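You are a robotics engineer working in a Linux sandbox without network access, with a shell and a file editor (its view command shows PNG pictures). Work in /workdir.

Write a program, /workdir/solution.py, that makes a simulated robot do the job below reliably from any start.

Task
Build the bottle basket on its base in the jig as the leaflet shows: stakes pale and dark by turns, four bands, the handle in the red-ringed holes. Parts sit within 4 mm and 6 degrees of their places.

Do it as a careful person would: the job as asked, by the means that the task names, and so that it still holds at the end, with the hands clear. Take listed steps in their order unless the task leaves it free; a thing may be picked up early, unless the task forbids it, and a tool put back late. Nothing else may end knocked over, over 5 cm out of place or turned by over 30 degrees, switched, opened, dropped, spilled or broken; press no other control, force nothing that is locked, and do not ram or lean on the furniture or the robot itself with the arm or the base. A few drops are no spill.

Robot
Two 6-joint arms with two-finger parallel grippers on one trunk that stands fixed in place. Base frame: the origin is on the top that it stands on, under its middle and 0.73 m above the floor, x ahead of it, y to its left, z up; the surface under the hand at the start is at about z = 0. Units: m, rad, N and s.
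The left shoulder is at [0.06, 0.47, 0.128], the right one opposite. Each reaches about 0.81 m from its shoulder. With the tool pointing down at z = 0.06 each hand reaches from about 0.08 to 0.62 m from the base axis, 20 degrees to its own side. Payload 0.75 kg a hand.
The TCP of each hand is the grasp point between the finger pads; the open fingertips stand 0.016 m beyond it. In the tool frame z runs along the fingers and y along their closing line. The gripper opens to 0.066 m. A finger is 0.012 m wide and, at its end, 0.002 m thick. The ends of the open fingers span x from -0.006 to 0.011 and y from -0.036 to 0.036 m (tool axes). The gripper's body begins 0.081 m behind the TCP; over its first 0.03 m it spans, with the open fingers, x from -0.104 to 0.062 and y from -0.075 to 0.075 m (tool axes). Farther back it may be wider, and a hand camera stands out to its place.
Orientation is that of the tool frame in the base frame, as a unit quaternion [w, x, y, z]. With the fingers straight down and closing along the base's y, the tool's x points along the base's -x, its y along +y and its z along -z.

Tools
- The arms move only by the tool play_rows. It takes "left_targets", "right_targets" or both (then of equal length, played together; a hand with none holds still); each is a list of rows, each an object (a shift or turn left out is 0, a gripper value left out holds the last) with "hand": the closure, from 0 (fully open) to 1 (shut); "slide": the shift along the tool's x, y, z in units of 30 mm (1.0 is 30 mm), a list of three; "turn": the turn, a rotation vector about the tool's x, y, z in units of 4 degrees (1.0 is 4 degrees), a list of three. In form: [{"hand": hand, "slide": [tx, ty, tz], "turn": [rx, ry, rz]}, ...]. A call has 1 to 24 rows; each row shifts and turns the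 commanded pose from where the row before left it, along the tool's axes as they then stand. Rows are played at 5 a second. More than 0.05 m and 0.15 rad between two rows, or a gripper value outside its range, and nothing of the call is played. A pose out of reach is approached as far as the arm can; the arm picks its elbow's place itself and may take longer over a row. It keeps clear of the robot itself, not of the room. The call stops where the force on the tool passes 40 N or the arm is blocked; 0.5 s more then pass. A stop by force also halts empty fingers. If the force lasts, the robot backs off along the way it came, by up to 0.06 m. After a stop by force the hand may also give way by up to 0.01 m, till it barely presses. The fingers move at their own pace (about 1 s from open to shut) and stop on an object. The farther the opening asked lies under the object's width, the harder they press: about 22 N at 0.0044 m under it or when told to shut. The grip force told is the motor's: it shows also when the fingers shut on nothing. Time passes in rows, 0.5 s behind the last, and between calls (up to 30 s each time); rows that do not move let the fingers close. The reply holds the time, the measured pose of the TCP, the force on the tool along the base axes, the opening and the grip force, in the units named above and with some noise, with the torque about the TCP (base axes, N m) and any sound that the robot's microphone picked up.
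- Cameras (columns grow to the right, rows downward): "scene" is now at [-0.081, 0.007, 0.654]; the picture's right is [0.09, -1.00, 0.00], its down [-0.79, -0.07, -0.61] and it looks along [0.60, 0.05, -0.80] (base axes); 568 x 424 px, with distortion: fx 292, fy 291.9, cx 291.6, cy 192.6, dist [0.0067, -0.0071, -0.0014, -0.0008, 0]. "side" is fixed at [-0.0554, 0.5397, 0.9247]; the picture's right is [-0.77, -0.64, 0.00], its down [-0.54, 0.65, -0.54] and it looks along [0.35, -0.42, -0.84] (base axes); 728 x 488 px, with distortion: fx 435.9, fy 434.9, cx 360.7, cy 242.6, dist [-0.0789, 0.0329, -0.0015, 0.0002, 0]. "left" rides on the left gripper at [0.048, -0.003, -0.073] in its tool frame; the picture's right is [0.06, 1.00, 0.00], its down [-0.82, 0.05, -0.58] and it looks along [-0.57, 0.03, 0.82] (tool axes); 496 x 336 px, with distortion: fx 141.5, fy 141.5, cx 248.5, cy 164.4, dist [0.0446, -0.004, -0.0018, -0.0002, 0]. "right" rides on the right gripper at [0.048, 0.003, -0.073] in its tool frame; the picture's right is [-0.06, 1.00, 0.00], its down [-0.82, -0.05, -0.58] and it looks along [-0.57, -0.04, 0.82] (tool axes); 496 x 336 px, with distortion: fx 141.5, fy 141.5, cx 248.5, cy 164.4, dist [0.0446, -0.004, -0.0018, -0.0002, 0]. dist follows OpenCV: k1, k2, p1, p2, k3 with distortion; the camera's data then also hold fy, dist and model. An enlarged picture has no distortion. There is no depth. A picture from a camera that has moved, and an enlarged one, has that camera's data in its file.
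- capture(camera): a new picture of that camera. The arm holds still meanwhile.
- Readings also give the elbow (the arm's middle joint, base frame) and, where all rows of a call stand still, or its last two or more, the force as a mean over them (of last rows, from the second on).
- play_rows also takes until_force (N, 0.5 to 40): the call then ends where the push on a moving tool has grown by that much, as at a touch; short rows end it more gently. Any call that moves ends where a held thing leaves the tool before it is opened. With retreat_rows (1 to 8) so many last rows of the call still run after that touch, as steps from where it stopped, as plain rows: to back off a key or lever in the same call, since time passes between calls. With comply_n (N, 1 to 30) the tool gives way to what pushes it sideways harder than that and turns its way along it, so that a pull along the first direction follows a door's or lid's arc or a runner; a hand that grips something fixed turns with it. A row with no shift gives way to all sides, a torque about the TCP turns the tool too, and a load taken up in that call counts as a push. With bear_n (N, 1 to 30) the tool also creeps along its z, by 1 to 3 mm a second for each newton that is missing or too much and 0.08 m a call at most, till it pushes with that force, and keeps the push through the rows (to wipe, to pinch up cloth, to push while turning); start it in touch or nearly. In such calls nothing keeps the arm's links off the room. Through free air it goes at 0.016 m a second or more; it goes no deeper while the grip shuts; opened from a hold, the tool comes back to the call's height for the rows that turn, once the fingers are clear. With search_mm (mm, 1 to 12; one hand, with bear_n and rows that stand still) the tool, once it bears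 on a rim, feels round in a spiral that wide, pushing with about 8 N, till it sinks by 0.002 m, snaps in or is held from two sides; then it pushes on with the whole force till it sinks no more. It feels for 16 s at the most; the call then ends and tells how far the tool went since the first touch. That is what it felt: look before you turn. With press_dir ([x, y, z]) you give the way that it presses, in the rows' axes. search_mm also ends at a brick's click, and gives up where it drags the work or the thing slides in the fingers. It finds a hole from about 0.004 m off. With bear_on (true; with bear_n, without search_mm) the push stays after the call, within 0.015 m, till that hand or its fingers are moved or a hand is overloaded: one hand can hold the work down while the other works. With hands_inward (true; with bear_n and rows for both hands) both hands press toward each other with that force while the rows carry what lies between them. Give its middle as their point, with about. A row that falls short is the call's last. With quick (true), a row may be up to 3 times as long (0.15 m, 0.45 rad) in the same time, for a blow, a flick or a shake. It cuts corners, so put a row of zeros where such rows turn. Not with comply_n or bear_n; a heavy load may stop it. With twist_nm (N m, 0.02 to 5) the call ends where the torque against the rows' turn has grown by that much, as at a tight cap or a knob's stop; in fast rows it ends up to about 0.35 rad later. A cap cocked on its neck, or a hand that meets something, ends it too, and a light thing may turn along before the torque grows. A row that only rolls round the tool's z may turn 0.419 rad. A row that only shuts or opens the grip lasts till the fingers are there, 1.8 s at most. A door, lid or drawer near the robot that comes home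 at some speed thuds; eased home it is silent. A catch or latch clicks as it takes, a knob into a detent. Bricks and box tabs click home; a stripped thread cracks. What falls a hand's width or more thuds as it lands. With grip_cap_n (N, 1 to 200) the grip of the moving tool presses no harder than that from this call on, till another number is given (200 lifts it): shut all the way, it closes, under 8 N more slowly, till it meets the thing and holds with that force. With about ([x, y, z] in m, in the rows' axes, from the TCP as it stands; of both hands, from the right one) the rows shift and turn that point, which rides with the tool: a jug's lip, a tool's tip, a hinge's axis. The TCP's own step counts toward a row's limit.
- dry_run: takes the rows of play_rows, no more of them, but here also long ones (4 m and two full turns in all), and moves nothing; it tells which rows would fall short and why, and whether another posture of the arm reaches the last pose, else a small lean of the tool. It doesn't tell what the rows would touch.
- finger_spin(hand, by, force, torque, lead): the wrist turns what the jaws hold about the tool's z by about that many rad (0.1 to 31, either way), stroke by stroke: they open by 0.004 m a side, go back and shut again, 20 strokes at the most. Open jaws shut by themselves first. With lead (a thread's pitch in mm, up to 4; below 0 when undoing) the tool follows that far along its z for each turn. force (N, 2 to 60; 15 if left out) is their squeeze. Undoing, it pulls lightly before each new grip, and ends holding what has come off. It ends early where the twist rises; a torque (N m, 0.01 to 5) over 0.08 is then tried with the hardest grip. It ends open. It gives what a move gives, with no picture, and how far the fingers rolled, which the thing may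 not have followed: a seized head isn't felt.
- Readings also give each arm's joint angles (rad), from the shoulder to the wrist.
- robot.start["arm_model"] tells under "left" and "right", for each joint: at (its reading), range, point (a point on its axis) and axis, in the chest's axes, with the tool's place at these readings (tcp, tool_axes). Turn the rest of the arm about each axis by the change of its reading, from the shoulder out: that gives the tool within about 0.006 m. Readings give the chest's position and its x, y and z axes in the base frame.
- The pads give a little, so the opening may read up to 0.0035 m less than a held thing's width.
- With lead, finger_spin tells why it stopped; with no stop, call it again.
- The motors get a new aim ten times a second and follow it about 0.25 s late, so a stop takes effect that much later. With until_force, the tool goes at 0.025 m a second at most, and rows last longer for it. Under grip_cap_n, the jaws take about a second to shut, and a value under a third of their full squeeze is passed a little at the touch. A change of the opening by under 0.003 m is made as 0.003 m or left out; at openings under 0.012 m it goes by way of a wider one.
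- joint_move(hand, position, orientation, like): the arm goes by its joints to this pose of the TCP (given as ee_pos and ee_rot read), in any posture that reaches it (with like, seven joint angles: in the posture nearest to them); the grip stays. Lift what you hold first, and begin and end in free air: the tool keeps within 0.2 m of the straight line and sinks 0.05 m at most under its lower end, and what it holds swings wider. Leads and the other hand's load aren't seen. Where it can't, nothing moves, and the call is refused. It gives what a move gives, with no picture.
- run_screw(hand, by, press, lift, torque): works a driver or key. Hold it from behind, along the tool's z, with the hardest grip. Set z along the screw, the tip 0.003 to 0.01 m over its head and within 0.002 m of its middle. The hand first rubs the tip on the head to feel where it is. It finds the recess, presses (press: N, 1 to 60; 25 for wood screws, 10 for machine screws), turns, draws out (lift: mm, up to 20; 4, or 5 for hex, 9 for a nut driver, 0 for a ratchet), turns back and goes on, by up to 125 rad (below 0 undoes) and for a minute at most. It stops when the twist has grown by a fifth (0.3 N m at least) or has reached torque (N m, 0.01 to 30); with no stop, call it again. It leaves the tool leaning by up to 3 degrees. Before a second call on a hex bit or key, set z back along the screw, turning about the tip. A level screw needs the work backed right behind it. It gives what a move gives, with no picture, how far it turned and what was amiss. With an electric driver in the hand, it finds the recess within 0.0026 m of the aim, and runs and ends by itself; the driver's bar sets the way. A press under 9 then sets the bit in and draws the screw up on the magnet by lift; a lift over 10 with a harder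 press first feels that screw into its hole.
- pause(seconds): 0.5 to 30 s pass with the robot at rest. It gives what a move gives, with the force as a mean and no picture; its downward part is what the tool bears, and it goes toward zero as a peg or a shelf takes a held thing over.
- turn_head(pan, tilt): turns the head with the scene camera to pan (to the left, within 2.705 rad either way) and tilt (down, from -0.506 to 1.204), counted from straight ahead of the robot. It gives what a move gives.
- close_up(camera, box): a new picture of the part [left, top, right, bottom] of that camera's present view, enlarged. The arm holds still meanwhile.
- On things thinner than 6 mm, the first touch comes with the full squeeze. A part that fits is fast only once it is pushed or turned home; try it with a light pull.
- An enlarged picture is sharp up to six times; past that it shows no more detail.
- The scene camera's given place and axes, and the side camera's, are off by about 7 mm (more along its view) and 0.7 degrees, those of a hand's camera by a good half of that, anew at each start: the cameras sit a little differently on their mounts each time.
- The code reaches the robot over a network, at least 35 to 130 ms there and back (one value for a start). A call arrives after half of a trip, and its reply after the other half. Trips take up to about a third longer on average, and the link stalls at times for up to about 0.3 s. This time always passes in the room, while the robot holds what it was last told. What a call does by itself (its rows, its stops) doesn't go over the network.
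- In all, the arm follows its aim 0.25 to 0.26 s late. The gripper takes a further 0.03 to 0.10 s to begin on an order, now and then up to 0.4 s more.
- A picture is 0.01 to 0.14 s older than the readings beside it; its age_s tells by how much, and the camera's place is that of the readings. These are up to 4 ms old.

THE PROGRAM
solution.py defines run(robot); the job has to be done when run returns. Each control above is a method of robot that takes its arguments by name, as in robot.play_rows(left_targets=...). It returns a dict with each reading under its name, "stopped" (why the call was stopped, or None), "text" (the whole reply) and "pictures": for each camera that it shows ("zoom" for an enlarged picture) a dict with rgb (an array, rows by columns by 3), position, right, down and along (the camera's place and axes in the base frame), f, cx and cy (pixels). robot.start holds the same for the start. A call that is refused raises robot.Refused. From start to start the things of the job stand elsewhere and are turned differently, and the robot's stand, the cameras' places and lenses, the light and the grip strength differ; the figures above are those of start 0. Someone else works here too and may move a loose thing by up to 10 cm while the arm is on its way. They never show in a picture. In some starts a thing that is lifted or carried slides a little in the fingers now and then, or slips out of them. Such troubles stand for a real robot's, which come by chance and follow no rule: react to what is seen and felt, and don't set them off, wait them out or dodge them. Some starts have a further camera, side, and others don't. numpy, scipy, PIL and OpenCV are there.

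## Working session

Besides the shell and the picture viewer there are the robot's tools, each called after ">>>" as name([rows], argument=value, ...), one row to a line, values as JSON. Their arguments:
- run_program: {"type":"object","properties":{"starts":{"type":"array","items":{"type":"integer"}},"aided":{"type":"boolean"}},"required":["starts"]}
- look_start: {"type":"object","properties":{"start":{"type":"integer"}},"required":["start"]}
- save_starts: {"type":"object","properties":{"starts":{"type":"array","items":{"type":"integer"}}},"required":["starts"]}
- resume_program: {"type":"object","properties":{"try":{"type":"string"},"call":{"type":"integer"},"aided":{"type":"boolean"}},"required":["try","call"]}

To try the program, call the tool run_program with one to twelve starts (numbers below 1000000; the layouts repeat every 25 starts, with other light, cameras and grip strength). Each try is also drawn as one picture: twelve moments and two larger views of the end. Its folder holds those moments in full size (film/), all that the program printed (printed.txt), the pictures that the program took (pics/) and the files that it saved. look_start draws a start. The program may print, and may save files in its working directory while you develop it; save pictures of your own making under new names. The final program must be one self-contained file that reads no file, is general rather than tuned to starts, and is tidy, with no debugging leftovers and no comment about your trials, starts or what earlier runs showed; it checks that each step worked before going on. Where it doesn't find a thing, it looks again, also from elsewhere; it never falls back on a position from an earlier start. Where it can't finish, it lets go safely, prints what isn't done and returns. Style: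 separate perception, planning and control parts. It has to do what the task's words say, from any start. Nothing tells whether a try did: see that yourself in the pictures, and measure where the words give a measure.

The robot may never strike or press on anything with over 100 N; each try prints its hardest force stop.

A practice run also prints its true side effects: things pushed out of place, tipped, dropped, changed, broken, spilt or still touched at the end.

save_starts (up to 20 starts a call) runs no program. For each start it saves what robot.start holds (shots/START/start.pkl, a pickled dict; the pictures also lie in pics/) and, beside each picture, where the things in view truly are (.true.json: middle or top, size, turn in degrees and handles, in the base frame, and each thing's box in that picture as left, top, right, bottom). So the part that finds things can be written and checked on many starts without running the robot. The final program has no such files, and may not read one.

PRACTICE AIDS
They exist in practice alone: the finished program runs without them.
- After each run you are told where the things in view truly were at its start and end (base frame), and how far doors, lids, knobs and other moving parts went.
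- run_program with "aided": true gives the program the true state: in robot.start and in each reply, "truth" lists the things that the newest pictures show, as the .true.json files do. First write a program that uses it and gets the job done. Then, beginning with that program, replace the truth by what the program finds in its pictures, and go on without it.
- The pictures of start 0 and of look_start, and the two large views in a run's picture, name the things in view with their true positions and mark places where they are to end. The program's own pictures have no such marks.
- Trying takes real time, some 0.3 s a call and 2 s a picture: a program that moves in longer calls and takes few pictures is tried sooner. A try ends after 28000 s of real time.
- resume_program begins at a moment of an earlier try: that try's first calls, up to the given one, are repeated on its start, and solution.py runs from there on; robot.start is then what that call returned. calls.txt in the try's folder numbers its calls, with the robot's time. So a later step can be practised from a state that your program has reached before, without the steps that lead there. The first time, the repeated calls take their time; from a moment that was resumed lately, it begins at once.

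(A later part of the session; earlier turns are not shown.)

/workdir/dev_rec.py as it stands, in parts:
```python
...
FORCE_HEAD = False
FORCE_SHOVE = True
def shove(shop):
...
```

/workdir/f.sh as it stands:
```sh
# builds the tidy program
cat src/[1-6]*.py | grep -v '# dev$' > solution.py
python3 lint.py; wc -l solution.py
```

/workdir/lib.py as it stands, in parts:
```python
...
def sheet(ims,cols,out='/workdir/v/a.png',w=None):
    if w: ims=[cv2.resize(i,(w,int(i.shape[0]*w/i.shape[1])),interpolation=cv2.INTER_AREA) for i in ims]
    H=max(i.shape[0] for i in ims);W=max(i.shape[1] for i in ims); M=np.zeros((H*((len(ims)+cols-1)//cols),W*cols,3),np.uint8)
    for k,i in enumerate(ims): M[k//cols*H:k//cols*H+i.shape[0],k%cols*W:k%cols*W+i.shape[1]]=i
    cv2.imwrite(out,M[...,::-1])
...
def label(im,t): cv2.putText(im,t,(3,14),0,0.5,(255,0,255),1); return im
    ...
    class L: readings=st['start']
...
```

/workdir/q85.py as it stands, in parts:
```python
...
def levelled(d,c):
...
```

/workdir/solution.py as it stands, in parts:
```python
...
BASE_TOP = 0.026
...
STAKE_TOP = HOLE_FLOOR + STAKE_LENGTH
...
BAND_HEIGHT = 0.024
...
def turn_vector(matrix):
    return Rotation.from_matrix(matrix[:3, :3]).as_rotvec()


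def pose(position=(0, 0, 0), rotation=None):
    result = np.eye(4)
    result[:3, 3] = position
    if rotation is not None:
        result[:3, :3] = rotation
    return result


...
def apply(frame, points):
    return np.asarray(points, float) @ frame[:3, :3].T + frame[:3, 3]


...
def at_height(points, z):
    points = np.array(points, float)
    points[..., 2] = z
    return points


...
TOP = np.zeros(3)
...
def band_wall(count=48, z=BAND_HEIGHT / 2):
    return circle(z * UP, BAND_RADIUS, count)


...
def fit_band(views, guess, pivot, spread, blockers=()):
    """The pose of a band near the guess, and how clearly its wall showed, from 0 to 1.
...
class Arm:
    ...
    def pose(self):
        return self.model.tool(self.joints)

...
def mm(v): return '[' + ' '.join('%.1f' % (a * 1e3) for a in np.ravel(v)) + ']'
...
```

```bash
cd /workdir && sed -i 's/^FORCE_SHOVE = True/FORCE_SHOVE = False/' dev_rec.py && sed -i '/note("upright", index, end=" ")  # dev/d' src/60_job.py && sh f.sh; grep -n "FORCE_\|note(\|checkpoint\|truth\|restore\|shove\|open(\|pickle" solution.py; rm -rf old/src_v12; cp -r src old/src_v12; cp solution.py old/solution_v12.py; md5sum solution.py; diff old/solution_v11.py solution.py
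```

```text
unused: ['run']
undefined: []
2249 solution.py
42986f7a92900ad63786689c807fd7b6  solution.py
905a906,915
> def band_play(base, tops, layer):
>     """By hole: how far the stakes let the band of a layer lie off towards the opposite side."""
>     holes, seen = base.holes[list(tops)], np.reshape(list(tops.values()), (-1, 3))
>     outward = unit(level(holes - base.centre))
>     share = (BASE_TOP + layer * BAND_HEIGHT - HOLE_FLOOR) / STAKE_LENGTH
>     gaps = BAND_OUTSIDE - BAND_WALL - HOLE_CIRCLE - STAKE_RADIUS + share * ((holes - seen) * outward).sum(1)
>     limits = np.maximum(gaps, 1e-4) / np.maximum(outward @ outward.T, 1e-6)
>     return dict(zip(tops, limits.min(1, initial=1.0)))
> 
> 
1773a1784
>     PLAY = 0.0032               # how far the stakes may let a covered band lie off its place
1922,1923c1933,1934
<     def straighten(self):
<         """Stands those stakes upright that lean far, or whose tops would be in a band's way."""
---
>     def askew(self, tops):
>         """The stakes that lean far, stand in the next band's way, or leave a covered band too much play."""
1925c1936,1944
<         for _ in range(3):
---
>         play = band_play(base, tops, max(self.scene.layers - 2, 0))
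>         return [k for k, top in tops.items()
>                 if np.linalg.norm(level(top - base.holes[k])) > self.ASKEW
>                 or np.linalg.norm(level(top - base.centre)) > HOLE_CIRCLE + 0.0018
>                 or play[k] > self.PLAY]
> 
>     def straighten(self):
>         """Stands the stakes upright that are askew. Tells whether there were any."""
>         for rounds in range(3):
1927,1928c1946
<             askew = [k for k, top in tops.items() if np.linalg.norm(level(top - base.holes[k])) > self.ASKEW
<                      or np.linalg.norm(level(top - base.centre)) > HOLE_CIRCLE + 0.0018]
---
>             askew = self.askew(tops)
1930c1948
<                 return
---
>                 return rounds > 0
1932a1951
>         return True
1966c1985
<         self.stakes.straighten()
---
>         self.settle()
1973c1992
<         self.centre_top_band()
---
>         self.centre(self.scene.layers)
1975a1995,2000
>     def settle(self):
>         """Sets the stakes and the top band right by turns, since moving the one may disturb the other."""
>         for _ in range(3):
>             if not (self.stakes.straighten() and self.scene.layers and self.centre(self.scene.layers - 1)):
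>                 return
> 
2055,2058c2080,2083
<     def centre_top_band(self):
<         """Checks that the newest band lies on the stack and pushes it to the middle."""
<         seat = at_height(self.scene.base.centre, BASE_TOP + self.scene.layers * BAND_HEIGHT)
<         for left in reversed(range(4)):
---
>     def centre(self, layer):
>         """Checks that the top band lies on the stack and pushes it to the middle. Tells whether it had to."""
>         seat = at_height(self.scene.base.centre, BASE_TOP + layer * BAND_HEIGHT)
>         for pushes in range(4):
2064,2065c2089,2090
<             if np.linalg.norm(offset) < 0.002 or self.scene.layers == 0 or not left:
<                 return
---
>             if np.linalg.norm(offset) < 0.002 or layer == 0 or pushes == 3:
>                 return pushes > 0
2207c2232
<         self.steps += [("checking the stakes", partial(shop.persist, 3, stakes.straighten)),
---
>         self.steps += [("checking stakes and bands", partial(shop.persist, 3, bands.settle)),
```

>>> run_program(starts=[175,177,180,182,184,186,190,191,193,195,197,198])

```text
start 175: the program ran to its end; ended at 1167 s after 1056 calls; force stops 0; side effects: none; picture: runs/051_start175/film.png
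truly, at the start (base frame, m): pale stake middle [0.4, 0.311, 0.069], turned -90.0 degrees; pale stake middle [0.44, 0.311, 0.069], turned -90.0 degrees; pale stake middle [0.4, 0.277, 0.069], turned -90.0 degrees; pale stake middle [0.44, 0.277, 0.069], turned -90.0 degrees; pale stake middle [0.4, 0.243, 0.069], turned -90.0 degrees; pale stake middle [0.441, 0.242, 0.069], turned -90.0 degrees; pale stake middle [0.399, 0.208, 0.069], turned -90.0 degrees; pale stake middle [0.44, 0.209, 0.069], turned -90.0 degrees; dark stake middle [0.4, -0.091, 0.069], turned -90.0 degrees; dark stake middle [0.44, -0.091, 0.069], turned -90.0 degrees; dark stake middle [0.4, -0.125, 0.069], turned -90.0 degrees; dark stake middle [0.44, -0.125, 0.069], turned -90.0 degrees; dark stake middle [0.4, -0.159, 0.069], turned -90.0 degrees; dark stake middle [0.44, -0.159, 0.069], turned -90.0 degrees; black woven band middle [0.164, -0.105, 0.012], turned -83.0 degrees; striped woven band middle [0.272, 0.474, 0.012], turned 179.0 degrees
truly, at the end (base frame, m): pale stake middle [0.377, 0.007, 0.073], turned -128.0 degrees; pale stake middle [0.409, 0.082, 0.073], turned -130.0 degrees; pale stake middle [0.409, 0.038, 0.073], turned -101.0 degrees; pale stake middle [0.301, 0.038, 0.073], turned -151.0 degrees; pale stake middle [0.333, 0.007, 0.073], turned -107.0 degrees; pale stake middle [0.302, 0.082, 0.073], turned -94.0 degrees; pale stake middle [0.377, 0.114, 0.073], turned -94.0 degrees; pale stake middle [0.333, 0.114, 0.073], turned -108.0 degrees; dark stake middle [0.396, 0.019, 0.073], turned -79.0 degrees; dark stake middle [0.314, 0.019, 0.073], turned -72.0 degrees; dark stake middle [0.413, 0.06, 0.073], turned -107.0 degrees; dark stake middle [0.297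, 0.06, 0.073], turned -71.0 degrees; dark stake middle [0.396, 0.101, 0.073], turned -44.0 degrees; dark stake middle [0.314, 0.101, 0.073], turned -67.0 degrees; black woven band middle [0.355, 0.061, 0.038], turned -151.0 degrees; striped woven band middle [0.355, 0.059, 0.062], turned -116.0 degrees
The basket is built.

start 177: the program ran to its end; ended at 1033 s after 881 calls; force stops 0; side effects: none; picture: runs/051_start177/film.png
truly, at the start (base frame, m): pale stake middle [0.4, 0.211, 0.069], turned -90.0 degrees; pale stake middle [0.44, 0.211, 0.069], turned -90.0 degrees; pale stake middle [0.4, 0.177, 0.069], turned -90.0 degrees; pale stake middle [0.44, 0.177, 0.069], turned -90.0 degrees; pale stake middle [0.4, 0.143, 0.069], turned -90.0 degrees; pale stake middle [0.441, 0.142, 0.069], turned -90.0 degrees; pale stake middle [0.399, 0.108, 0.069], turned -90.0 degrees; pale stake middle [0.44, 0.109, 0.069], turned -90.0 degrees; dark stake middle [0.4, -0.191, 0.069], turned -90.0 degrees; dark stake middle [0.44, -0.191, 0.069], turned -90.0 degrees; dark stake middle [0.4, -0.225, 0.069], turned -90.0 degrees; dark stake middle [0.44, -0.225, 0.069], turned -90.0 degrees; dark stake middle [0.4, -0.259, 0.069], turned -90.0 degrees; dark stake middle [0.44, -0.259, 0.069], turned -90.0 degrees; black woven band middle [0.221, -0.248, 0.012], turned 139.0 degrees; striped woven band middle [0.255, 0.362, 0.012], turned -46.0 degrees
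truly, at the end (base frame, m): pale stake middle [0.377, -0.093, 0.073], turned -125.0 degrees; pale stake middle [0.333, -0.092, 0.073], turned -76.0 degrees; pale stake middle [0.406, -0.061, 0.073], turned -37.0 degrees; pale stake middle [0.301, -0.062, 0.073], turned -128.0 degrees; pale stake middle [0.408, -0.018, 0.073], turned -71.0 degrees; pale stake middle [0.301, -0.018, 0.073], turned -77.0 degrees; pale stake middle [0.377, 0.013, 0.073], turned -97.0 degrees; pale stake middle [0.333, 0.014, 0.073], turned -103.0 degrees; dark stake middle [0.396, -0.079, 0.073], turned -86.0 degrees; dark stake middle [0.314, -0.081, 0.073], turned -78.0 degrees; dark stake middle [0.413, -0.04, 0.073], turned -57.0 degrees; dark stake middle [0.297, -0.042, 0.073], turned -73.0 degrees; dark stake middle [0.396, 0.001, 0.073], turned -22.0 degrees; dark stake middle [0.314, 0.001, 0.073], turned -72.0 degrees; black woven band middle [0.357, -0.04, 0.038], turned 78.0 degrees; striped woven band middle [0.354, -0.041, 0.062], turned 46.0 degrees
Trying again, because the red band has slipped from the fingers.
The basket is built.

start 180: the program ran to its end; ended at 1152 s after 1043 calls; force stops 0; side effects: none; picture: runs/051_start180/film.png
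truly, at the start (base frame, m): pale stake middle [0.4, 0.311, 0.069], turned -90.0 degrees; pale stake middle [0.44, 0.311, 0.069], turned -90.0 degrees; pale stake middle [0.4, 0.277, 0.069], turned -90.0 degrees; pale stake middle [0.44, 0.277, 0.069], turned -90.0 degrees; pale stake middle [0.4, 0.243, 0.069], turned -90.0 degrees; pale stake middle [0.441, 0.242, 0.069], turned -90.0 degrees; pale stake middle [0.399, 0.208, 0.069], turned -90.0 degrees; pale stake middle [0.44, 0.209, 0.069], turned -90.0 degrees; dark stake middle [0.4, -0.091, 0.069], turned -90.0 degrees; dark stake middle [0.44, -0.091, 0.069], turned -90.0 degrees; dark stake middle [0.4, -0.125, 0.069], turned -90.0 degrees; dark stake middle [0.44, -0.125, 0.069], turned -90.0 degrees; dark stake middle [0.4, -0.159, 0.069], turned -90.0 degrees; dark stake middle [0.44, -0.159, 0.069], turned -90.0 degrees; black woven band middle [0.234, -0.124, 0.012], turned -109.0 degrees; striped woven band middle [0.273, 0.515, 0.012], turned 21.0 degrees
truly, at the end (base frame, m): pale stake middle [0.377, 0.007, 0.073], turned -113.0 degrees; pale stake middle [0.409, 0.082, 0.073], turned -128.0 degrees; pale stake middle [0.408, 0.04, 0.073], turned -64.0 degrees; pale stake middle [0.301, 0.037, 0.073], turned -143.0 degrees; pale stake middle [0.334, 0.008, 0.073], turned -87.0 degrees; pale stake middle [0.301, 0.082, 0.073], turned -95.0 degrees; pale stake middle [0.377, 0.113, 0.073], turned -93.0 degrees; pale stake middle [0.333, 0.113, 0.073], turned -111.0 degrees; dark stake middle [0.395, 0.02, 0.073], turned -83.0 degrees; dark stake middle [0.314, 0.019, 0.073], turned -73.0 degrees; dark stake middle [0.413, 0.06, 0.073], turned -107.0 degrees; dark stake middle [0.299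, 0.06, 0.073], turned -70.0 degrees; dark stake middle [0.396, 0.101, 0.073], turned -41.0 degrees; dark stake middle [0.314, 0.101, 0.073], turned -70.0 degrees; black woven band middle [0.357, 0.059, 0.038], turned -166.0 degrees; striped woven band middle [0.354, 0.059, 0.062], turned 73.0 degrees
The basket is built.

start 182: the program ran to its end; ended at 1517 s after 1211 calls; force stops 0; side effects: none; picture: runs/051_start182/film.png
truly, at the start (base frame, m): pale stake middle [0.4, 0.311, 0.069], turned -90.0 degrees; pale stake middle [0.44, 0.311, 0.069], turned -90.0 degrees; pale stake middle [0.4, 0.277, 0.069], turned -90.0 degrees; pale stake middle [0.44, 0.277, 0.069], turned -90.0 degrees; pale stake middle [0.4, 0.243, 0.069], turned -90.0 degrees; pale stake middle [0.441, 0.242, 0.069], turned -90.0 degrees; pale stake middle [0.399, 0.208, 0.069], turned -90.0 degrees; pale stake middle [0.44, 0.209, 0.069], turned -90.0 degrees; dark stake middle [0.4, -0.091, 0.069], turned -90.0 degrees; dark stake middle [0.44, -0.091, 0.069], turned -90.0 degrees; dark stake middle [0.4, -0.125, 0.069], turned -90.0 degrees; dark stake middle [0.44, -0.125, 0.069], turned -90.0 degrees; dark stake middle [0.4, -0.159, 0.069], turned -90.0 degrees; dark stake middle [0.44, -0.159, 0.069], turned -90.0 degrees; black woven band middle [0.176, -0.105, 0.012], turned -112.0 degrees; striped woven band middle [0.327, 0.553, 0.012], turned 58.0 degrees
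truly, at the end (base frame, m): pale stake middle [0.376, 0.007, 0.073], turned -132.0 degrees; pale stake middle [0.409, 0.082, 0.073], turned -136.0 degrees; pale stake middle [0.409, 0.037, 0.073], turned -97.0 degrees; pale stake middle [0.302, 0.036, 0.073], turned -135.0 degrees; pale stake middle [0.334, 0.005, 0.073], turned -67.0 degrees; pale stake middle [0.302, 0.081, 0.073], turned -68.0 degrees; pale stake middle [0.36, 0.102, 0.08], turned -96.0 degrees; pale stake middle [0.332, 0.11, 0.073], turned -112.0 degrees; dark stake middle [0.399, 0.017, 0.073], turned -89.0 degrees; dark stake middle [0.315, 0.018, 0.073], turned -73.0 degrees; dark stake middle [0.413, 0.059, 0.073], turned -86.0 degrees; dark stake middle [0.297, 0.059, 0.073], turned -73.0 degrees; dark stake middle [0.396, 0.1, 0.073], turned -62.0 degrees; dark stake middle [0.314, 0.1, 0.073], turned -60.0 degrees; black woven band middle [0.357, 0.058, 0.038], turned -174.0 degrees; striped woven band middle [0.337, 0.051, 0.058], turned 60.0 degrees
Trying again, because a band has not come down on the stack.
Trying again, because a band has not come down on the stack.
Stopped because a band has not come down on the stack. Not done: striped band, red band, checking stakes and bands, handle, checking the handle.

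start 184: the program ran to its end; ended at 1080 s after 960 calls; force stops 0; side effects: none; picture: runs/051_start184/film.png
truly, at the start (base frame, m): pale stake middle [0.4, 0.311, 0.069], turned -90.0 degrees; pale stake middle [0.44, 0.311, 0.069], turned -90.0 degrees; pale stake middle [0.4, 0.277, 0.069], turned -90.0 degrees; pale stake middle [0.44, 0.277, 0.069], turned -90.0 degrees; pale stake middle [0.4, 0.243, 0.069], turned -90.0 degrees; pale stake middle [0.441, 0.242, 0.069], turned -90.0 degrees; pale stake middle [0.399, 0.208, 0.069], turned -90.0 degrees; pale stake middle [0.44, 0.209, 0.069], turned -90.0 degrees; dark stake middle [0.4, -0.091, 0.069], turned -90.0 degrees; dark stake middle [0.44, -0.091, 0.069], turned -90.0 degrees; dark stake middle [0.4, -0.125, 0.069], turned -90.0 degrees; dark stake middle [0.44, -0.125, 0.069], turned -90.0 degrees; dark stake middle [0.4, -0.159, 0.069], turned -90.0 degrees; dark stake middle [0.44, -0.159, 0.069], turned -90.0 degrees; black woven band middle [0.195, -0.128, 0.012], turned -166.0 degrees; striped woven band middle [0.29, 0.492, 0.012], turned -81.0 degrees
truly, at the end (base frame, m): pale stake middle [0.377, 0.007, 0.073], turned -129.0 degrees; pale stake middle [0.407, 0.082, 0.073], turned -132.0 degrees; pale stake middle [0.409, 0.038, 0.073], turned -96.0 degrees; pale stake middle [0.302, 0.038, 0.073], turned -156.0 degrees; pale stake middle [0.333, 0.007, 0.073], turned -107.0 degrees; pale stake middle [0.301, 0.083, 0.073], turned -79.0 degrees; pale stake middle [0.377, 0.112, 0.073], turned -96.0 degrees; pale stake middle [0.333, 0.112, 0.073], turned -112.0 degrees; dark stake middle [0.396, 0.019, 0.073], turned -81.0 degrees; dark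 stake middle [0.314, 0.02, 0.073], turned -72.0 degrees; dark stake middle [0.413, 0.06, 0.073], turned -105.0 degrees; dark stake middle [0.297, 0.061, 0.073], turned -68.0 degrees; dark stake middle [0.396, 0.102, 0.073], turned -52.0 degrees; dark stake middle [0.316, 0.102, 0.073], turned -67.0 degrees; black woven band middle [0.356, 0.059, 0.038], turned 133.0 degrees; striped woven band middle [0.355, 0.06, 0.062], turned -22.0 degrees
The basket is built.

start 186: the program ran to its end; ended at 1040 s after 949 calls; force stops 0; side effects: none; picture: runs/051_start186/film.png
truly, at the start (base frame, m): pale stake middle [0.4, 0.311, 0.069], turned -90.0 degrees; pale stake middle [0.44, 0.311, 0.069], turned -90.0 degrees; pale stake middle [0.4, 0.277, 0.069], turned -90.0 degrees; pale stake middle [0.44, 0.277, 0.069], turned -90.0 degrees; pale stake middle [0.4, 0.243, 0.069], turned -90.0 degrees; pale stake middle [0.441, 0.242, 0.069], turned -90.0 degrees; pale stake middle [0.399, 0.208, 0.069], turned -90.0 degrees; pale stake middle [0.44, 0.209, 0.069], turned -90.0 degrees; dark stake middle [0.4, -0.091, 0.069], turned -90.0 degrees; dark stake middle [0.44, -0.091, 0.069], turned -90.0 degrees; dark stake middle [0.4, -0.125, 0.069], turned -90.0 degrees; dark stake middle [0.44, -0.125, 0.069], turned -90.0 degrees; dark stake middle [0.4, -0.159, 0.069], turned -90.0 degrees; dark stake middle [0.44, -0.159, 0.069], turned -90.0 degrees; black woven band middle [0.157, -0.08, 0.012], turned 19.0 degrees; striped woven band middle [0.341, 0.499, 0.012], turned -11.0 degrees
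truly, at the end (base frame, m): pale stake middle [0.377, 0.006, 0.073], turned -98.0 degrees; pale stake middle [0.409, 0.082, 0.073], turned -130.0 degrees; pale stake middle [0.409, 0.038, 0.073], turned -85.0 degrees; pale stake middle [0.301, 0.038, 0.073], turned -143.0 degrees; pale stake middle [0.333, 0.007, 0.073], turned -81.0 degrees; pale stake middle [0.303, 0.083, 0.073], turned -79.0 degrees; pale stake middle [0.377, 0.114, 0.073], turned -95.0 degrees; pale stake middle [0.333, 0.114, 0.073], turned -109.0 degrees; dark stake middle [0.396, 0.101, 0.073], turned -82.0 degrees; dark stake middle [0.314, 0.019, 0.073], turned -72.0 degrees; dark stake middle [0.314, 0.101, 0.073], turned -69.0 degrees; dark stake middle [0.297, 0.06, 0.073], turned -68.0 degrees; dark stake middle [0.413, 0.06, 0.073], turned -46.0 degrees; dark stake middle [0.396, 0.019, 0.073], turned -78.0 degrees; black woven band middle [0.356, 0.059, 0.038], turned -49.0 degrees; striped woven band middle [0.354, 0.061, 0.062], turned -37.0 degrees
Trying again, because the striped band was not gripped.
The basket is built.

start 190: the program ran to its end; ended at 1098 s after 933 calls; force stops 0; side effects: none; picture: runs/051_start190/film.png
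truly, at the start (base frame, m): pale stake middle [0.4, 0.311, 0.069], turned -90.0 degrees; pale stake middle [0.44, 0.311, 0.069], turned -90.0 degrees; pale stake middle [0.4, 0.277, 0.069], turned -90.0 degrees; pale stake middle [0.44, 0.277, 0.069], turned -90.0 degrees; pale stake middle [0.4, 0.243, 0.069], turned -90.0 degrees; pale stake middle [0.441, 0.242, 0.069], turned -90.0 degrees; pale stake middle [0.399, 0.208, 0.069], turned -90.0 degrees; pale stake middle [0.44, 0.209, 0.069], turned -90.0 degrees; dark stake middle [0.4, -0.091, 0.069], turned -90.0 degrees; dark stake middle [0.44, -0.091, 0.069], turned -90.0 degrees; dark stake middle [0.4, -0.125, 0.069], turned -90.0 degrees; dark stake middle [0.44, -0.125, 0.069], turned -90.0 degrees; dark stake middle [0.4, -0.159, 0.069], turned -90.0 degrees; dark stake middle [0.44, -0.159, 0.069], turned -90.0 degrees; black woven band middle [0.158, -0.097, 0.012], turned -60.0 degrees; striped woven band middle [0.288, 0.449, 0.012], turned -13.0 degrees
truly, at the end (base frame, m): pale stake middle [0.376, 0.008, 0.073], turned -89.0 degrees; pale stake middle [0.332, 0.006, 0.073], turned -109.0 degrees; pale stake middle [0.408, 0.038, 0.073], turned -134.0 degrees; pale stake middle [0.301, 0.038, 0.073], turned -142.0 degrees; pale stake middle [0.408, 0.082, 0.073], turned -103.0 degrees; pale stake middle [0.301, 0.082, 0.073], turned -82.0 degrees; pale stake middle [0.376, 0.112, 0.073], turned -96.0 degrees; pale stake middle [0.332, 0.114, 0.073], turned -101.0 degrees; dark stake middle [0.396, 0.019, 0.073], turned -82.0 degrees; dark stake middle [0.314, 0.019, 0.073], turned -72.0 degrees; dark stake middle [0.412, 0.06, 0.073], turned -100.0 degrees; dark stake middle [0.297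, 0.058, 0.073], turned -70.0 degrees; dark stake middle [0.395, 0.101, 0.073], turned -42.0 degrees; dark stake middle [0.314, 0.101, 0.073], turned -68.0 degrees; black woven band middle [0.355, 0.06, 0.038], turned -92.0 degrees; striped woven band middle [0.355, 0.06, 0.062], turned 64.0 degrees
Trying again, because the black band was not gripped.
The basket is built.

start 191: the program ran to its end; ended at 1015 s after 908 calls; force stops 1, the hardest at 40 N; side effects: none; picture: runs/051_start191/film.png
truly, at the start (base frame, m): pale stake middle [0.35, 0.211, 0.069], turned -90.0 degrees; pale stake middle [0.39, 0.211, 0.069], turned -90.0 degrees; pale stake middle [0.35, 0.177, 0.069], turned -90.0 degrees; pale stake middle [0.39, 0.177, 0.069], turned -90.0 degrees; pale stake middle [0.35, 0.143, 0.069], turned -90.0 degrees; pale stake middle [0.391, 0.142, 0.069], turned -90.0 degrees; pale stake middle [0.349, 0.108, 0.069], turned -90.0 degrees; pale stake middle [0.39, 0.109, 0.069], turned -90.0 degrees; dark stake middle [0.35, -0.191, 0.069], turned -90.0 degrees; dark stake middle [0.39, -0.191, 0.069], turned -90.0 degrees; dark stake middle [0.35, -0.225, 0.069], turned -90.0 degrees; dark stake middle [0.39, -0.225, 0.069], turned -90.0 degrees; dark stake middle [0.35, -0.259, 0.069], turned -90.0 degrees; dark stake middle [0.39, -0.259, 0.069], turned -90.0 degrees; black woven band middle [0.088, -0.166, 0.012], turned 111.0 degrees; striped woven band middle [0.242, 0.356, 0.012], turned 122.0 degrees
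truly, at the end (base frame, m): pale stake middle [0.326, -0.091, 0.073], turned -82.0 degrees; pale stake middle [0.283, -0.094, 0.073], turned -82.0 degrees; pale stake middle [0.358, -0.062, 0.073], turned -116.0 degrees; pale stake middle [0.251, -0.062, 0.073], turned -122.0 degrees; pale stake middle [0.358, -0.016, 0.073], turned -77.0 degrees; pale stake middle [0.251, -0.018, 0.073], turned -81.0 degrees; pale stake middle [0.327, 0.013, 0.073], turned -101.0 degrees; pale stake middle [0.283, 0.014, 0.073], turned -107.0 degrees; dark stake middle [0.346, -0.081, 0.073], turned -81.0 degrees; dark stake middle [0.264, -0.081, 0.073], turned -71.0 degrees; dark stake middle [0.363, -0.04, 0.073], turned -109.0 degrees; dark stake middle [0.247, -0.04, 0.073], turned -68.0 degrees; dark stake middle [0.346, 0.001, 0.073], turned -107.0 degrees; dark stake middle [0.263, 0.0, 0.073], turned -67.0 degrees; black woven band middle [0.304, -0.041, 0.038], turned 28.0 degrees; striped woven band middle [0.304, -0.041, 0.062], turned -139.0 degrees
Trying again, because the right arm was stopped: stopped in row 4 (right hand): the force on the tool passed its limit at 40 N (the readings are from after the stop); the commanded pose is now the measured one.
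The basket is built.

start 193: the program ran to its end; ended at 1132 s after 974 calls; force stops 0; side effects: none; picture: runs/051_start193/film.png
truly, at the start (base frame, m): pale stake middle [0.4, 0.261, 0.069], turned -90.0 degrees; pale stake middle [0.44, 0.261, 0.069], turned -90.0 degrees; pale stake middle [0.4, 0.227, 0.069], turned -90.0 degrees; pale stake middle [0.44, 0.227, 0.069], turned -90.0 degrees; pale stake middle [0.4, 0.193, 0.069], turned -90.0 degrees; pale stake middle [0.441, 0.192, 0.069], turned -90.0 degrees; pale stake middle [0.399, 0.158, 0.069], turned -90.0 degrees; pale stake middle [0.44, 0.159, 0.069], turned -90.0 degrees; dark stake middle [0.4, -0.141, 0.069], turned -90.0 degrees; dark stake middle [0.44, -0.141, 0.069], turned -90.0 degrees; dark stake middle [0.4, -0.175, 0.069], turned -90.0 degrees; dark stake middle [0.44, -0.175, 0.069], turned -90.0 degrees; dark stake middle [0.4, -0.209, 0.069], turned -90.0 degrees; dark stake middle [0.44, -0.209, 0.069], turned -90.0 degrees; black woven band middle [0.154, -0.133, 0.012], turned -62.0 degrees; striped woven band middle [0.242, 0.359, 0.012], turned -94.0 degrees
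truly, at the end (base frame, m): pale stake middle [0.378, -0.043, 0.073], turned -125.0 degrees; pale stake middle [0.333, -0.043, 0.073], turned -103.0 degrees; pale stake middle [0.409, -0.012, 0.073], turned -96.0 degrees; pale stake middle [0.303, -0.011, 0.073], turned -123.0 degrees; pale stake middle [0.409, 0.032, 0.073], turned -67.0 degrees; pale stake middle [0.302, 0.033, 0.073], turned -72.0 degrees; pale stake middle [0.378, 0.061, 0.073], turned -98.0 degrees; pale stake middle [0.334, 0.063, 0.073], turned -101.0 degrees; dark stake middle [0.396, -0.031, 0.073], turned -84.0 degrees; dark stake middle [0.314, -0.03, 0.073], turned -71.0 degrees; dark stake middle [0.414, 0.011, 0.073], turned -108.0 degrees; dark stake middle [0.298, 0.011, 0.073], turned -70.0 degrees; dark stake middle [0.397, 0.051, 0.073], turned -107.0 degrees; dark stake middle [0.315, 0.052, 0.073], turned -68.0 degrees; black woven band middle [0.355, 0.009, 0.038], turned -135.0 degrees; striped woven band middle [0.355, 0.009, 0.062], turned 2.0 degrees
The basket is built.

start 195: the program ran to its end; ended at 981 s after 901 calls; force stops 0; side effects: none; picture: runs/051_start195/film.png
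truly, at the start (base frame, m): pale stake middle [0.4, 0.211, 0.069], turned -90.0 degrees; pale stake middle [0.44, 0.211, 0.069], turned -90.0 degrees; pale stake middle [0.4, 0.177, 0.069], turned -90.0 degrees; pale stake middle [0.44, 0.177, 0.069], turned -90.0 degrees; pale stake middle [0.4, 0.143, 0.069], turned -90.0 degrees; pale stake middle [0.441, 0.142, 0.069], turned -90.0 degrees; pale stake middle [0.399, 0.108, 0.069], turned -90.0 degrees; pale stake middle [0.44, 0.109, 0.069], turned -90.0 degrees; dark stake middle [0.4, -0.191, 0.069], turned -90.0 degrees; dark stake middle [0.44, -0.191, 0.069], turned -90.0 degrees; dark stake middle [0.4, -0.225, 0.069], turned -90.0 degrees; dark stake middle [0.44, -0.225, 0.069], turned -90.0 degrees; dark stake middle [0.4, -0.259, 0.069], turned -90.0 degrees; dark stake middle [0.44, -0.259, 0.069], turned -90.0 degrees; black woven band middle [0.145, -0.124, 0.012], turned -63.0 degrees; striped woven band middle [0.409, 0.376, 0.012], turned 73.0 degrees
truly, at the end (base frame, m): pale stake middle [0.378, -0.093, 0.073], turned -123.0 degrees; pale stake middle [0.333, -0.093, 0.073], turned -80.0 degrees; pale stake middle [0.408, -0.06, 0.073], turned -37.0 degrees; pale stake middle [0.302, -0.062, 0.073], turned -124.0 degrees; pale stake middle [0.407, -0.018, 0.073], turned -73.0 degrees; pale stake middle [0.302, -0.017, 0.073], turned -76.0 degrees; pale stake middle [0.377, 0.012, 0.073], turned -97.0 degrees; pale stake middle [0.333, 0.012, 0.073], turned -106.0 degrees; dark stake middle [0.396, -0.08, 0.073], turned -91.0 degrees; dark stake middle [0.314, -0.08, 0.073], turned -81.0 degrees; dark stake middle [0.412, -0.039, 0.073], turned -85.0 degrees; dark stake middle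 [0.297, -0.039, 0.073], turned -63.0 degrees; dark stake middle [0.395, 0.0, 0.073], turned -29.0 degrees; dark stake middle [0.314, 0.002, 0.073], turned -76.0 degrees; black woven band middle [0.355, -0.041, 0.038], turned -133.0 degrees; striped woven band middle [0.353, -0.041, 0.062], turned 84.0 degrees
The basket is built.

start 197: the program ran to its end; ended at 1145 s after 1033 calls; force stops 0; side effects: none; picture: runs/051_start197/film.png
truly, at the start (base frame, m): pale stake middle [0.4, 0.161, 0.069], turned -90.0 degrees; pale stake middle [0.44, 0.161, 0.069], turned -90.0 degrees; pale stake middle [0.4, 0.127, 0.069], turned -90.0 degrees; pale stake middle [0.44, 0.127, 0.069], turned -90.0 degrees; pale stake middle [0.4, 0.093, 0.069], turned -90.0 degrees; pale stake middle [0.441, 0.092, 0.069], turned -90.0 degrees; pale stake middle [0.399, 0.058, 0.069], turned -90.0 degrees; pale stake middle [0.44, 0.059, 0.069], turned -90.0 degrees; dark stake middle [0.4, -0.241, 0.069], turned -90.0 degrees; dark stake middle [0.44, -0.241, 0.069], turned -90.0 degrees; dark stake middle [0.4, -0.275, 0.069], turned -90.0 degrees; dark stake middle [0.44, -0.275, 0.069], turned -90.0 degrees; dark stake middle [0.4, -0.309, 0.069], turned -90.0 degrees; dark stake middle [0.44, -0.309, 0.069], turned -90.0 degrees; black woven band middle [0.166, -0.256, 0.012], turned -106.0 degrees; striped woven band middle [0.37, 0.291, 0.012], turned 3.0 degrees
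truly, at the end (base frame, m): pale stake middle [0.409, -0.068, 0.073], turned -71.0 degrees; pale stake middle [0.377, -0.037, 0.073], turned -104.0 degrees; pale stake middle [0.301, -0.11, 0.073], turned -93.0 degrees; pale stake middle [0.301, -0.068, 0.073], turned -80.0 degrees; pale stake middle [0.333, -0.144, 0.073], turned -99.0 degrees; pale stake middle [0.333, -0.037, 0.073], turned -146.0 degrees; pale stake middle [0.377, -0.144, 0.073], turned -124.0 degrees; pale stake middle [0.408, -0.112, 0.073], turned -68.0 degrees; dark stake middle [0.314, -0.049, 0.073], turned -73.0 degrees; dark stake middle [0.314, -0.131, 0.073], turned -60.0 degrees; dark stake middle [0.413, -0.09, 0.073], turned -89.0 degrees; dark stake middle [0.297, -0.09, 0.073], turned -46.0 degrees; dark stake middle [0.396, -0.049, 0.073], turned -25.0 degrees; dark stake middle [0.395, -0.13, 0.073], turned -81.0 degrees; black woven band middle [0.355, -0.089, 0.038], turned 135.0 degrees; striped woven band middle [0.356, -0.091, 0.062], turned 29.0 degrees
Trying again, because the handle is not seen clearly in the fingers.
Trying again, because the handle is not seen in its block.
Stopped because the handle is not seen in its block. Not done: handle, checking the handle.

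start 198: the program ran to its end; ended at 1037 s after 910 calls; force stops 0; side effects: none; picture: runs/051_start198/film.png
truly, at the start (base frame, m): pale stake middle [0.4, 0.311, 0.069], turned -90.0 degrees; pale stake middle [0.44, 0.311, 0.069], turned -90.0 degrees; pale stake middle [0.4, 0.277, 0.069], turned -90.0 degrees; pale stake middle [0.44, 0.277, 0.069], turned -90.0 degrees; pale stake middle [0.4, 0.243, 0.069], turned -90.0 degrees; pale stake middle [0.441, 0.242, 0.069], turned -90.0 degrees; pale stake middle [0.399, 0.208, 0.069], turned -90.0 degrees; pale stake middle [0.44, 0.209, 0.069], turned -90.0 degrees; dark stake middle [0.4, -0.091, 0.069], turned -90.0 degrees; dark stake middle [0.44, -0.091, 0.069], turned -90.0 degrees; dark stake middle [0.4, -0.125, 0.069], turned -90.0 degrees; dark stake middle [0.44, -0.125, 0.069], turned -90.0 degrees; dark stake middle [0.4, -0.159, 0.069], turned -90.0 degrees; dark stake middle [0.44, -0.159, 0.069], turned -90.0 degrees; black woven band middle [0.253, -0.114, 0.012], turned -94.0 degrees; striped woven band middle [0.251, 0.447, 0.012], turned 66.0 degrees
truly, at the end (base frame, m): pale stake middle [0.377, 0.007, 0.073], turned -103.0 degrees; pale stake middle [0.408, 0.083, 0.073], turned -133.0 degrees; pale stake middle [0.407, 0.037, 0.073], turned -71.0 degrees; pale stake middle [0.301, 0.038, 0.073], turned -148.0 degrees; pale stake middle [0.332, 0.007, 0.073], turned -85.0 degrees; pale stake middle [0.301, 0.083, 0.073], turned -92.0 degrees; pale stake middle [0.376, 0.114, 0.073], turned -94.0 degrees; pale stake middle [0.332, 0.114, 0.073], turned -100.0 degrees; dark stake middle [0.396, 0.02, 0.073], turned -81.0 degrees; dark stake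 middle [0.314, 0.019, 0.073], turned -74.0 degrees; dark stake middle [0.412, 0.061, 0.073], turned -104.0 degrees; dark stake middle [0.297, 0.06, 0.073], turned -69.0 degrees; dark stake middle [0.395, 0.102, 0.073], turned -44.0 degrees; dark stake middle [0.313, 0.102, 0.073], turned -67.0 degrees; black woven band middle [0.355, 0.059, 0.038], turned -149.0 degrees; striped woven band middle [0.356, 0.061, 0.062], turned 135.0 degrees
The basket is built.
```

```bash
cd /workdir && cat > q90.py <<'E'
import sys,glob,os,cv2,numpy as np
from lib import sheet,label
d,a,b=sys.argv[1],int(sys.argv[2]),int(sys.argv[3]); step=int(sys.argv[4]) if len(sys.argv)>4 else 1
fs=sorted(glob.glob(f'runs/{d}/pics/*.png'),key=lambda p:int(os.path.basename(p).split('_')[0]))
fs=[f for f in fs if a<=int(os.path.basename(f).split('_')[0])<=b and 'zoom' in f][::step]
print(len(fs),[int(os.path.basename(f).split('_')[0]) for f in fs])
cols=6 if len(fs)>12 else 4
sheet([label(cv2.resize(cv2.imread(f)[:,:,::-1],(1560//cols,1100//cols),interpolation=cv2.INTER_AREA),os.path.basename(f).split('_')[0]) for f in fs[:36]],cols)
E
python3 q90.py 051_start182 690 960
```

```text
9 [698, 700, 705, 718, 732, 745, 746, 825, 927]
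```

View /workdir/v/a.png

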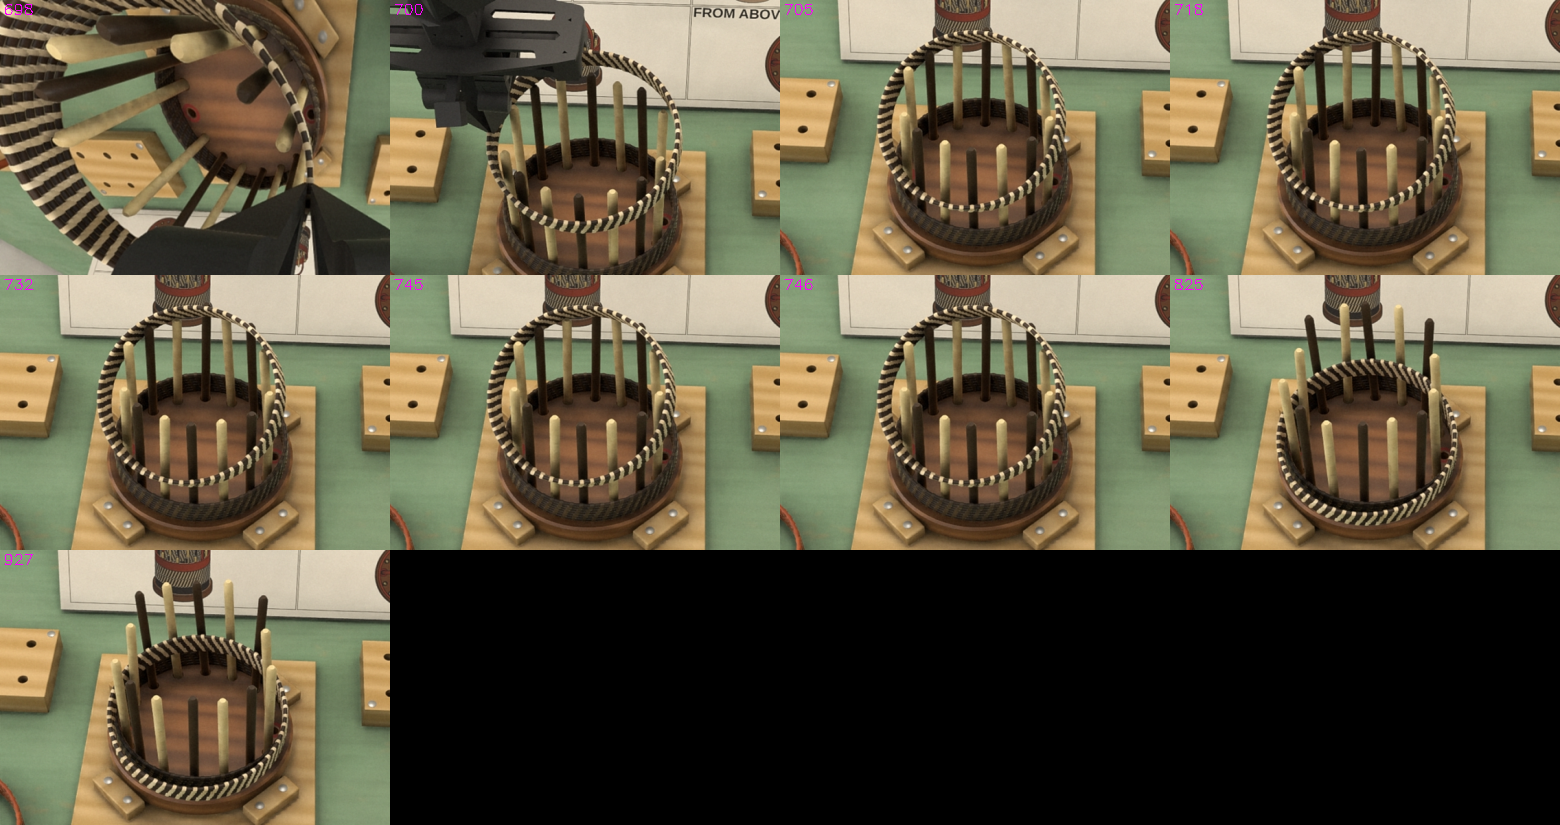

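```bash
cd /workdir && python3 q90.py 051_start182 655 705; sed -n 630,670p runs/051_start182/calls.txt | awk '{printf "%s:%s:%s ", $1,$2,$4}'; echo; sed -n '/def measure_load/,/def nudge/p' solution.py; sed -n '/def persist/,/^    def [a-z_]*(self/p' solution.py | head -40
```

```text
14 [659, 660, 662, 663, 664, 665, 669, 682, 683, 686, 687, 698, 700, 705]
630:763.5:pause 631:763.6:close_up 632:763.8:close_up 633:764.7:play_rows 634:765.9:pause 635:766.0:close_up 636:766.2:close_up 637:767.3:play_rows 638:768.4:play_rows 639:769.2:play_rows 640:770.0:play_rows 641:771.1:play_rows 642:772.2:play_rows 643:773.4:play_rows 644:774.6:play_rows 645:775.9:play_rows 646:777.0:pause 647:777.2:close_up 648:777.5:close_up 649:779.5:play_rows 650:780.8:play_rows 651:782.5:play_rows 652:785.2:play_rows 653:785.3:close_up 654:786.8:play_rows 655:789.6:play_rows 656:791.0:play_rows 657:792.6:play_rows 658:794.3:play_rows 659:796.0:play_rows 660:797.7:play_rows 661:799.5:play_rows 662:800.8:play_rows 663:802.0:play_rows 664:804.3:play_rows 665:807.0:play_rows 666:807.2:close_up 667:808.1:play_rows 668:810.8:play_rows 669:812.5:play_rows 670:814.3:play_rows 
    def measure_load(self, arm, measure, spots, points):
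        """Measures the load at one tool pose after another, till two results agree at its points.

        What was known before counts as a first result.
        """
        results = [arm.load.held]
        for spot in spots:
            arm.move(spot)
            seen = measure(arm)
            if seen is not None:
                held = inverse(arm.pose) @ seen
                if any(np.abs(apply(held, points) - apply(old, points)).max() < 0.0016 for old in results):
                    arm.load.held = held
                    return
                results.append(held)
        raise Trouble(f"the {arm.load.name} is not seen clearly in the fingers")

    def head_views(self):
        """The head's view of the table's middle, then views turned to either side."""
        for aside in (0.0, 0.3, -0.3):
            self.head.face(self.middle + (-0.2 * abs(aside), aside, 0))
            yield self.head.survey()

    def look_from_head(self, points, margin):
        """An enlarged picture from the direction in which the head camera was levelled."""
        self.head.face(self.middle)
        return self.head.look(points, margin)

    def look_at_basket(self):
        self.clear_view()
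        outline = self.scene.base.outline
        return self.look_from_head(np.vstack([outline, at_height(outline, STAKE_TOP)]), 0.012)

    def find_base(self):
        for view in self.head_views():
            for guess in base_candidates(view):
                found = find_base(self.head.look(Base(guess, 0.0).outline), guess)
                if found:
                    self.scene.base, placed = found
                    self.head.correction = inverse(placed.given) @ placed.frame
                    self.middle = self.head.target
                    return
        raise Trouble("the base was not found")

    def find_holder(self, shade):
        """The feet of the rods that stand in a rack or in the handle's block."""
        for view in self.head_views():
            feet, _ = find_uprights(view, shade, self.scene.base.centre, 0.42, 0.003)
            near = self.head.look(np.vstack([circle(feet.mean(0) + z * UP, 0.09) for z in (0, 0.15)]))
            feet, score = find_uprights(near, shade, feet.mean(0), 0.05, 0.001)
            if score > 0.9:
                return feet
        raise Trouble(f"the {shade} rods were not found")

    def survey(self):
        scene = self.scene
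        self.clear_view()
        self.find_base()
        scene.table = table_corners(self.head.survey())
        for arm in self.arms:
            arm.reach.keep_within(scene.table)
        for shade in STAKE_HOLES:
            scene.racks[shade] = self.find_holder(shade)
            scene.racked[shade] = set(range(len(scene.racks[shade])))
        scene.block = self.find_holder("handle")
        scene.handle = standing_handle(*scene.block)

    def sight_holes(self, arm, view, search=False):
        """Refines the arm's model by the empty holes in its view. Returns the corrected view."""
        base = self.scene.base
        if search:
            ring, _ = match_hole_ring(view, base.centre, base.angle + np.radians(np.arange(-10, 11, 2.5)))
            marks, seen = locate_holes(view, base.holes, ring, 0.005)
            if len(marks) >= 6:
                view = arm.model.learn(arm.joints, view, marks, seen, keep=False)
        empty = base.holes[[k for k in range(HOLE_COUNT) if k not in self.scene.stakes]]
        marks, seen = locate_holes(view, empty, empty, 0.004)
        if len(marks) == 0:
            return view
        arm.sightings += len(marks)
        return arm.model.learn(arm.joints, view, marks, seen)

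    def calibrate(self, arm):
        base = self.scene.base
        basket = pillar(base.centre, BASE_RADIUS, STAKE_TOP)
        for view in SURVEY_VIEWS:
            target = viewing_pose(arm.reach, base.centre, view, [basket, *self.scene.pillars()])
            if target is not None:
                self.travel(arm, target)
                self.sight_holes(arm, arm.look(base.outline), search=arm.sightings < 36)
        if arm.sightings < 50:
            raise Trouble(f"the {arm.side} hand's camera did not find the holes")

    def nudge(self, point, direction):
    def persist(self, tries, step, *arguments):
        """Runs a step. After a trouble it frees the hands and runs it again, so many times at most."""
        for _ in range(tries - 1):
            try:
                return step(*arguments)
            except Trouble as trouble:
                print(f"Trying again, because {trouble}.")
                self.free_hands()
        return step(*arguments)

    def measure_load(self, arm, measure, spots, points):
```

View /workdir/v/a.png

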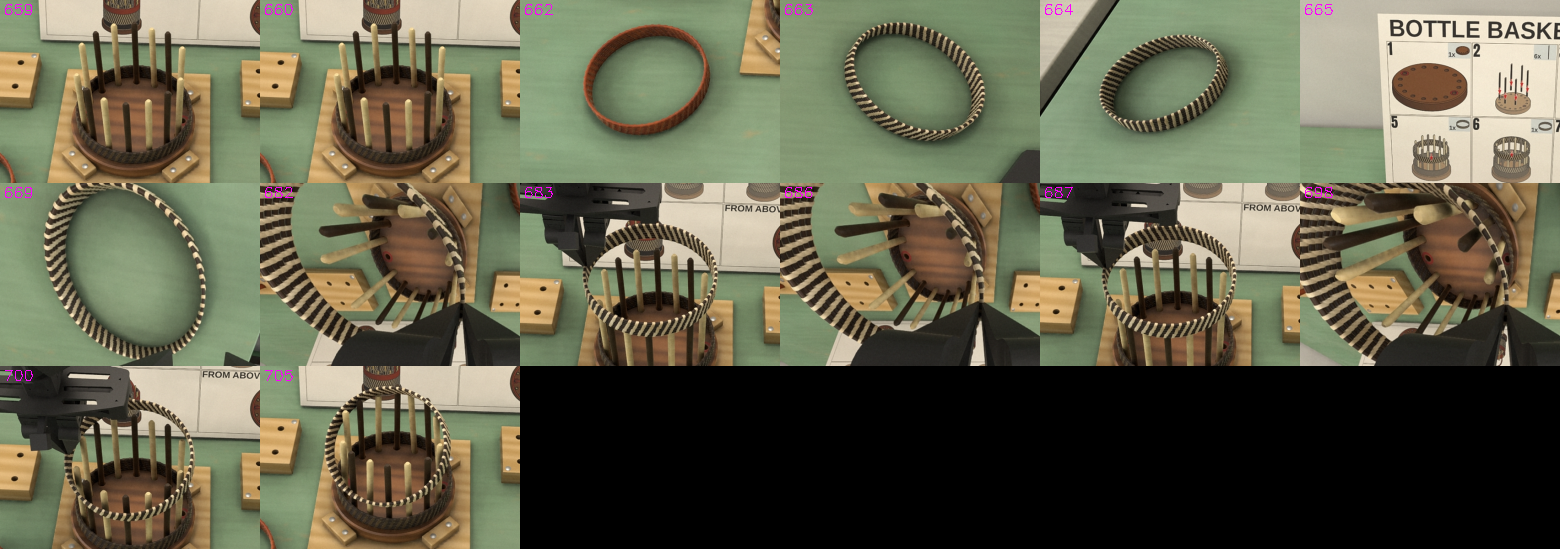

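```bash
cd /workdir && cat > q91.py <<'E'
from q85 import *
import re
base,vs=levelled('runs/051_start182',(355,60))
for n,v in vs:
    if n in (705,718,732,745,825):
        seat=pose(at_height(base.centre,BASE_TOP+BAND_HEIGHT)); b,sc=fit_band([v],seat,TOP,(0.004,0.004,0.0003,0.003,0.003,0.001)); print(n,'seated',mm(b[:3,3]-seat[:3,3]),'%.2f'%sc)
    if n in (683,687,700):
        z=STAKE_TOP+(0.028 if n==683 else 0.022 if n==687 else -0.014); g=pose(at_height(base.centre,z)); pin=np.array([0,0.065,0.018])
        for spread in ((0.002,0.001,0.002,0.05,0.04,0.06),(0.002,0.002,0.002,0.05,0.05,0.06),(0.002,0.002,0.002,0.1,0.12,0.06)):
            b,sc=fit_band([v],g,pin,spread); print(n,mm(b[:3,3]-g[:3,3]),np.degrees(turn_vector(b)).round(1),'%.2f'%sc,'top of lower rim %.1f'%(1e3*(apply(b,band_wall(24,0.0))[:,2].max()-STAKE_TOP)))
S=[];H=[];L=[]
for f in glob.glob('runs/0[45]*/notes.txt'):
    t=open(f).read()
    S+=[float(x) for x in re.findall(r'seated \[[^\]]*\] ([\d.]+)',t)]
    for line in t.split('\n'):
        m=re.findall(r'held \[[^\]]*\] \[([^\]]*)\] ([\d.]+) \[[^\]]*\] \[[^\]]*\] ([\d.]+)',line)
        H+=[(float(a),float(b)) for _,a,b in m]
        if m and 'CAUGHT' in line: L.append(m[-1])
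print('seated',len(S),np.percentile(S,[0,1,5,50,100])); H=np.array(H); print('held',len(H),np.percentile(H[:,0],[0,1,2,5,10,50]),np.percentile(H[:,1],[0,1,2,5,10,50])); print('caught',L)
E
python3 q91.py; sed -n '/^def plan_band/,/^def plan_relay/p' solution.py; sed -n '/^def band_hold/,/^def /p' solution.py
```

```text
683 [-1.0 4.5 -10.1] [7.2 5.9 0.8] 0.38 top of lower rim 28.3
683 [-1.2 4.6 -10.0] [7.1 5.9 0.6] 0.38 top of lower rim 28.4
683 [-3.0 4.1 -8.7] [ 6.1  6.8 -0.5] 0.38 top of lower rim 29.6
687 [-0.6 2.1 -7.6] [4.3 5.  0.7] 0.37 top of lower rim 21.9
687 [-0.9 1.8 -7.6] [4.3 5.1 0.6] 0.38 top of lower rim 22.0
687 [-1.7 1.4 -6.6] [ 4.   5.4 -0. ] 0.38 top of lower rim 22.9
700 [-1.2 1.4 -6.6] [ 4.1 -2.  -1.2] 0.41 top of lower rim -15.4
700 [-2.6 -0.1 -0.8] [ 1.6 -1.3 -2.5] 0.43 top of lower rim -12.5
700 [0.9 2.4 -9.4] [ 7.7 -5.5 -1.1] 0.41 top of lower rim -12.7
705 seated [-0.6 2.7 -0.1] 0.41
718 seated [0.2 4.5 0.1] 0.41
732 seated [0.2 4.3 0.0] 0.40
745 seated [-0.6 1.8 -0.0] 0.41
825 seated [-15.1 -0.8 0.0] 0.51
seated 162 [0.5    0.5261 0.55   0.6    0.7   ]
held 334 [0.46   0.5563 0.63   0.65   0.66   0.73  ] [0.     0.     0.4432 0.54   0.56   0.63  ]
caught []
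def plan_band(reach, scene, middle, spot=None):
    """How this arm can take the band that lies here round the stakes, or to a spot on the table; or None."""
    pillars = scene.pillars()
    for hold, pinch in band_holds(reach):
        pick = band_on_table(reach, middle, hold, pillars)
        if pick is not None:
            place = band_round_stakes(reach, scene, hold) if spot is None else band_on_table(reach, spot, hold, pillars)
            if place is not None:
                return BandPlan(hold, pinch, pick, place)
    return None


def plan_relay(first, second, scene, middle):
def band_holds(reach):
    """The tool's poses in a band's frame, each with the pinched point, the handiest first."""
    inward = -np.sign(reach.shoulder[1])
    for side, lean in itertools.product((inward, -inward), np.radians([6, 12, 18, 24, 30, 36])):
        pinch, axes = np.array([0, -side * BAND_RADIUS, 0.019]), leaning(0, lean)
        yield pose(pinch - (FINGER_END - 0.006) * axes[:, 2], axes), pinch


def band_round_stakes(reach, scene, hold):
```

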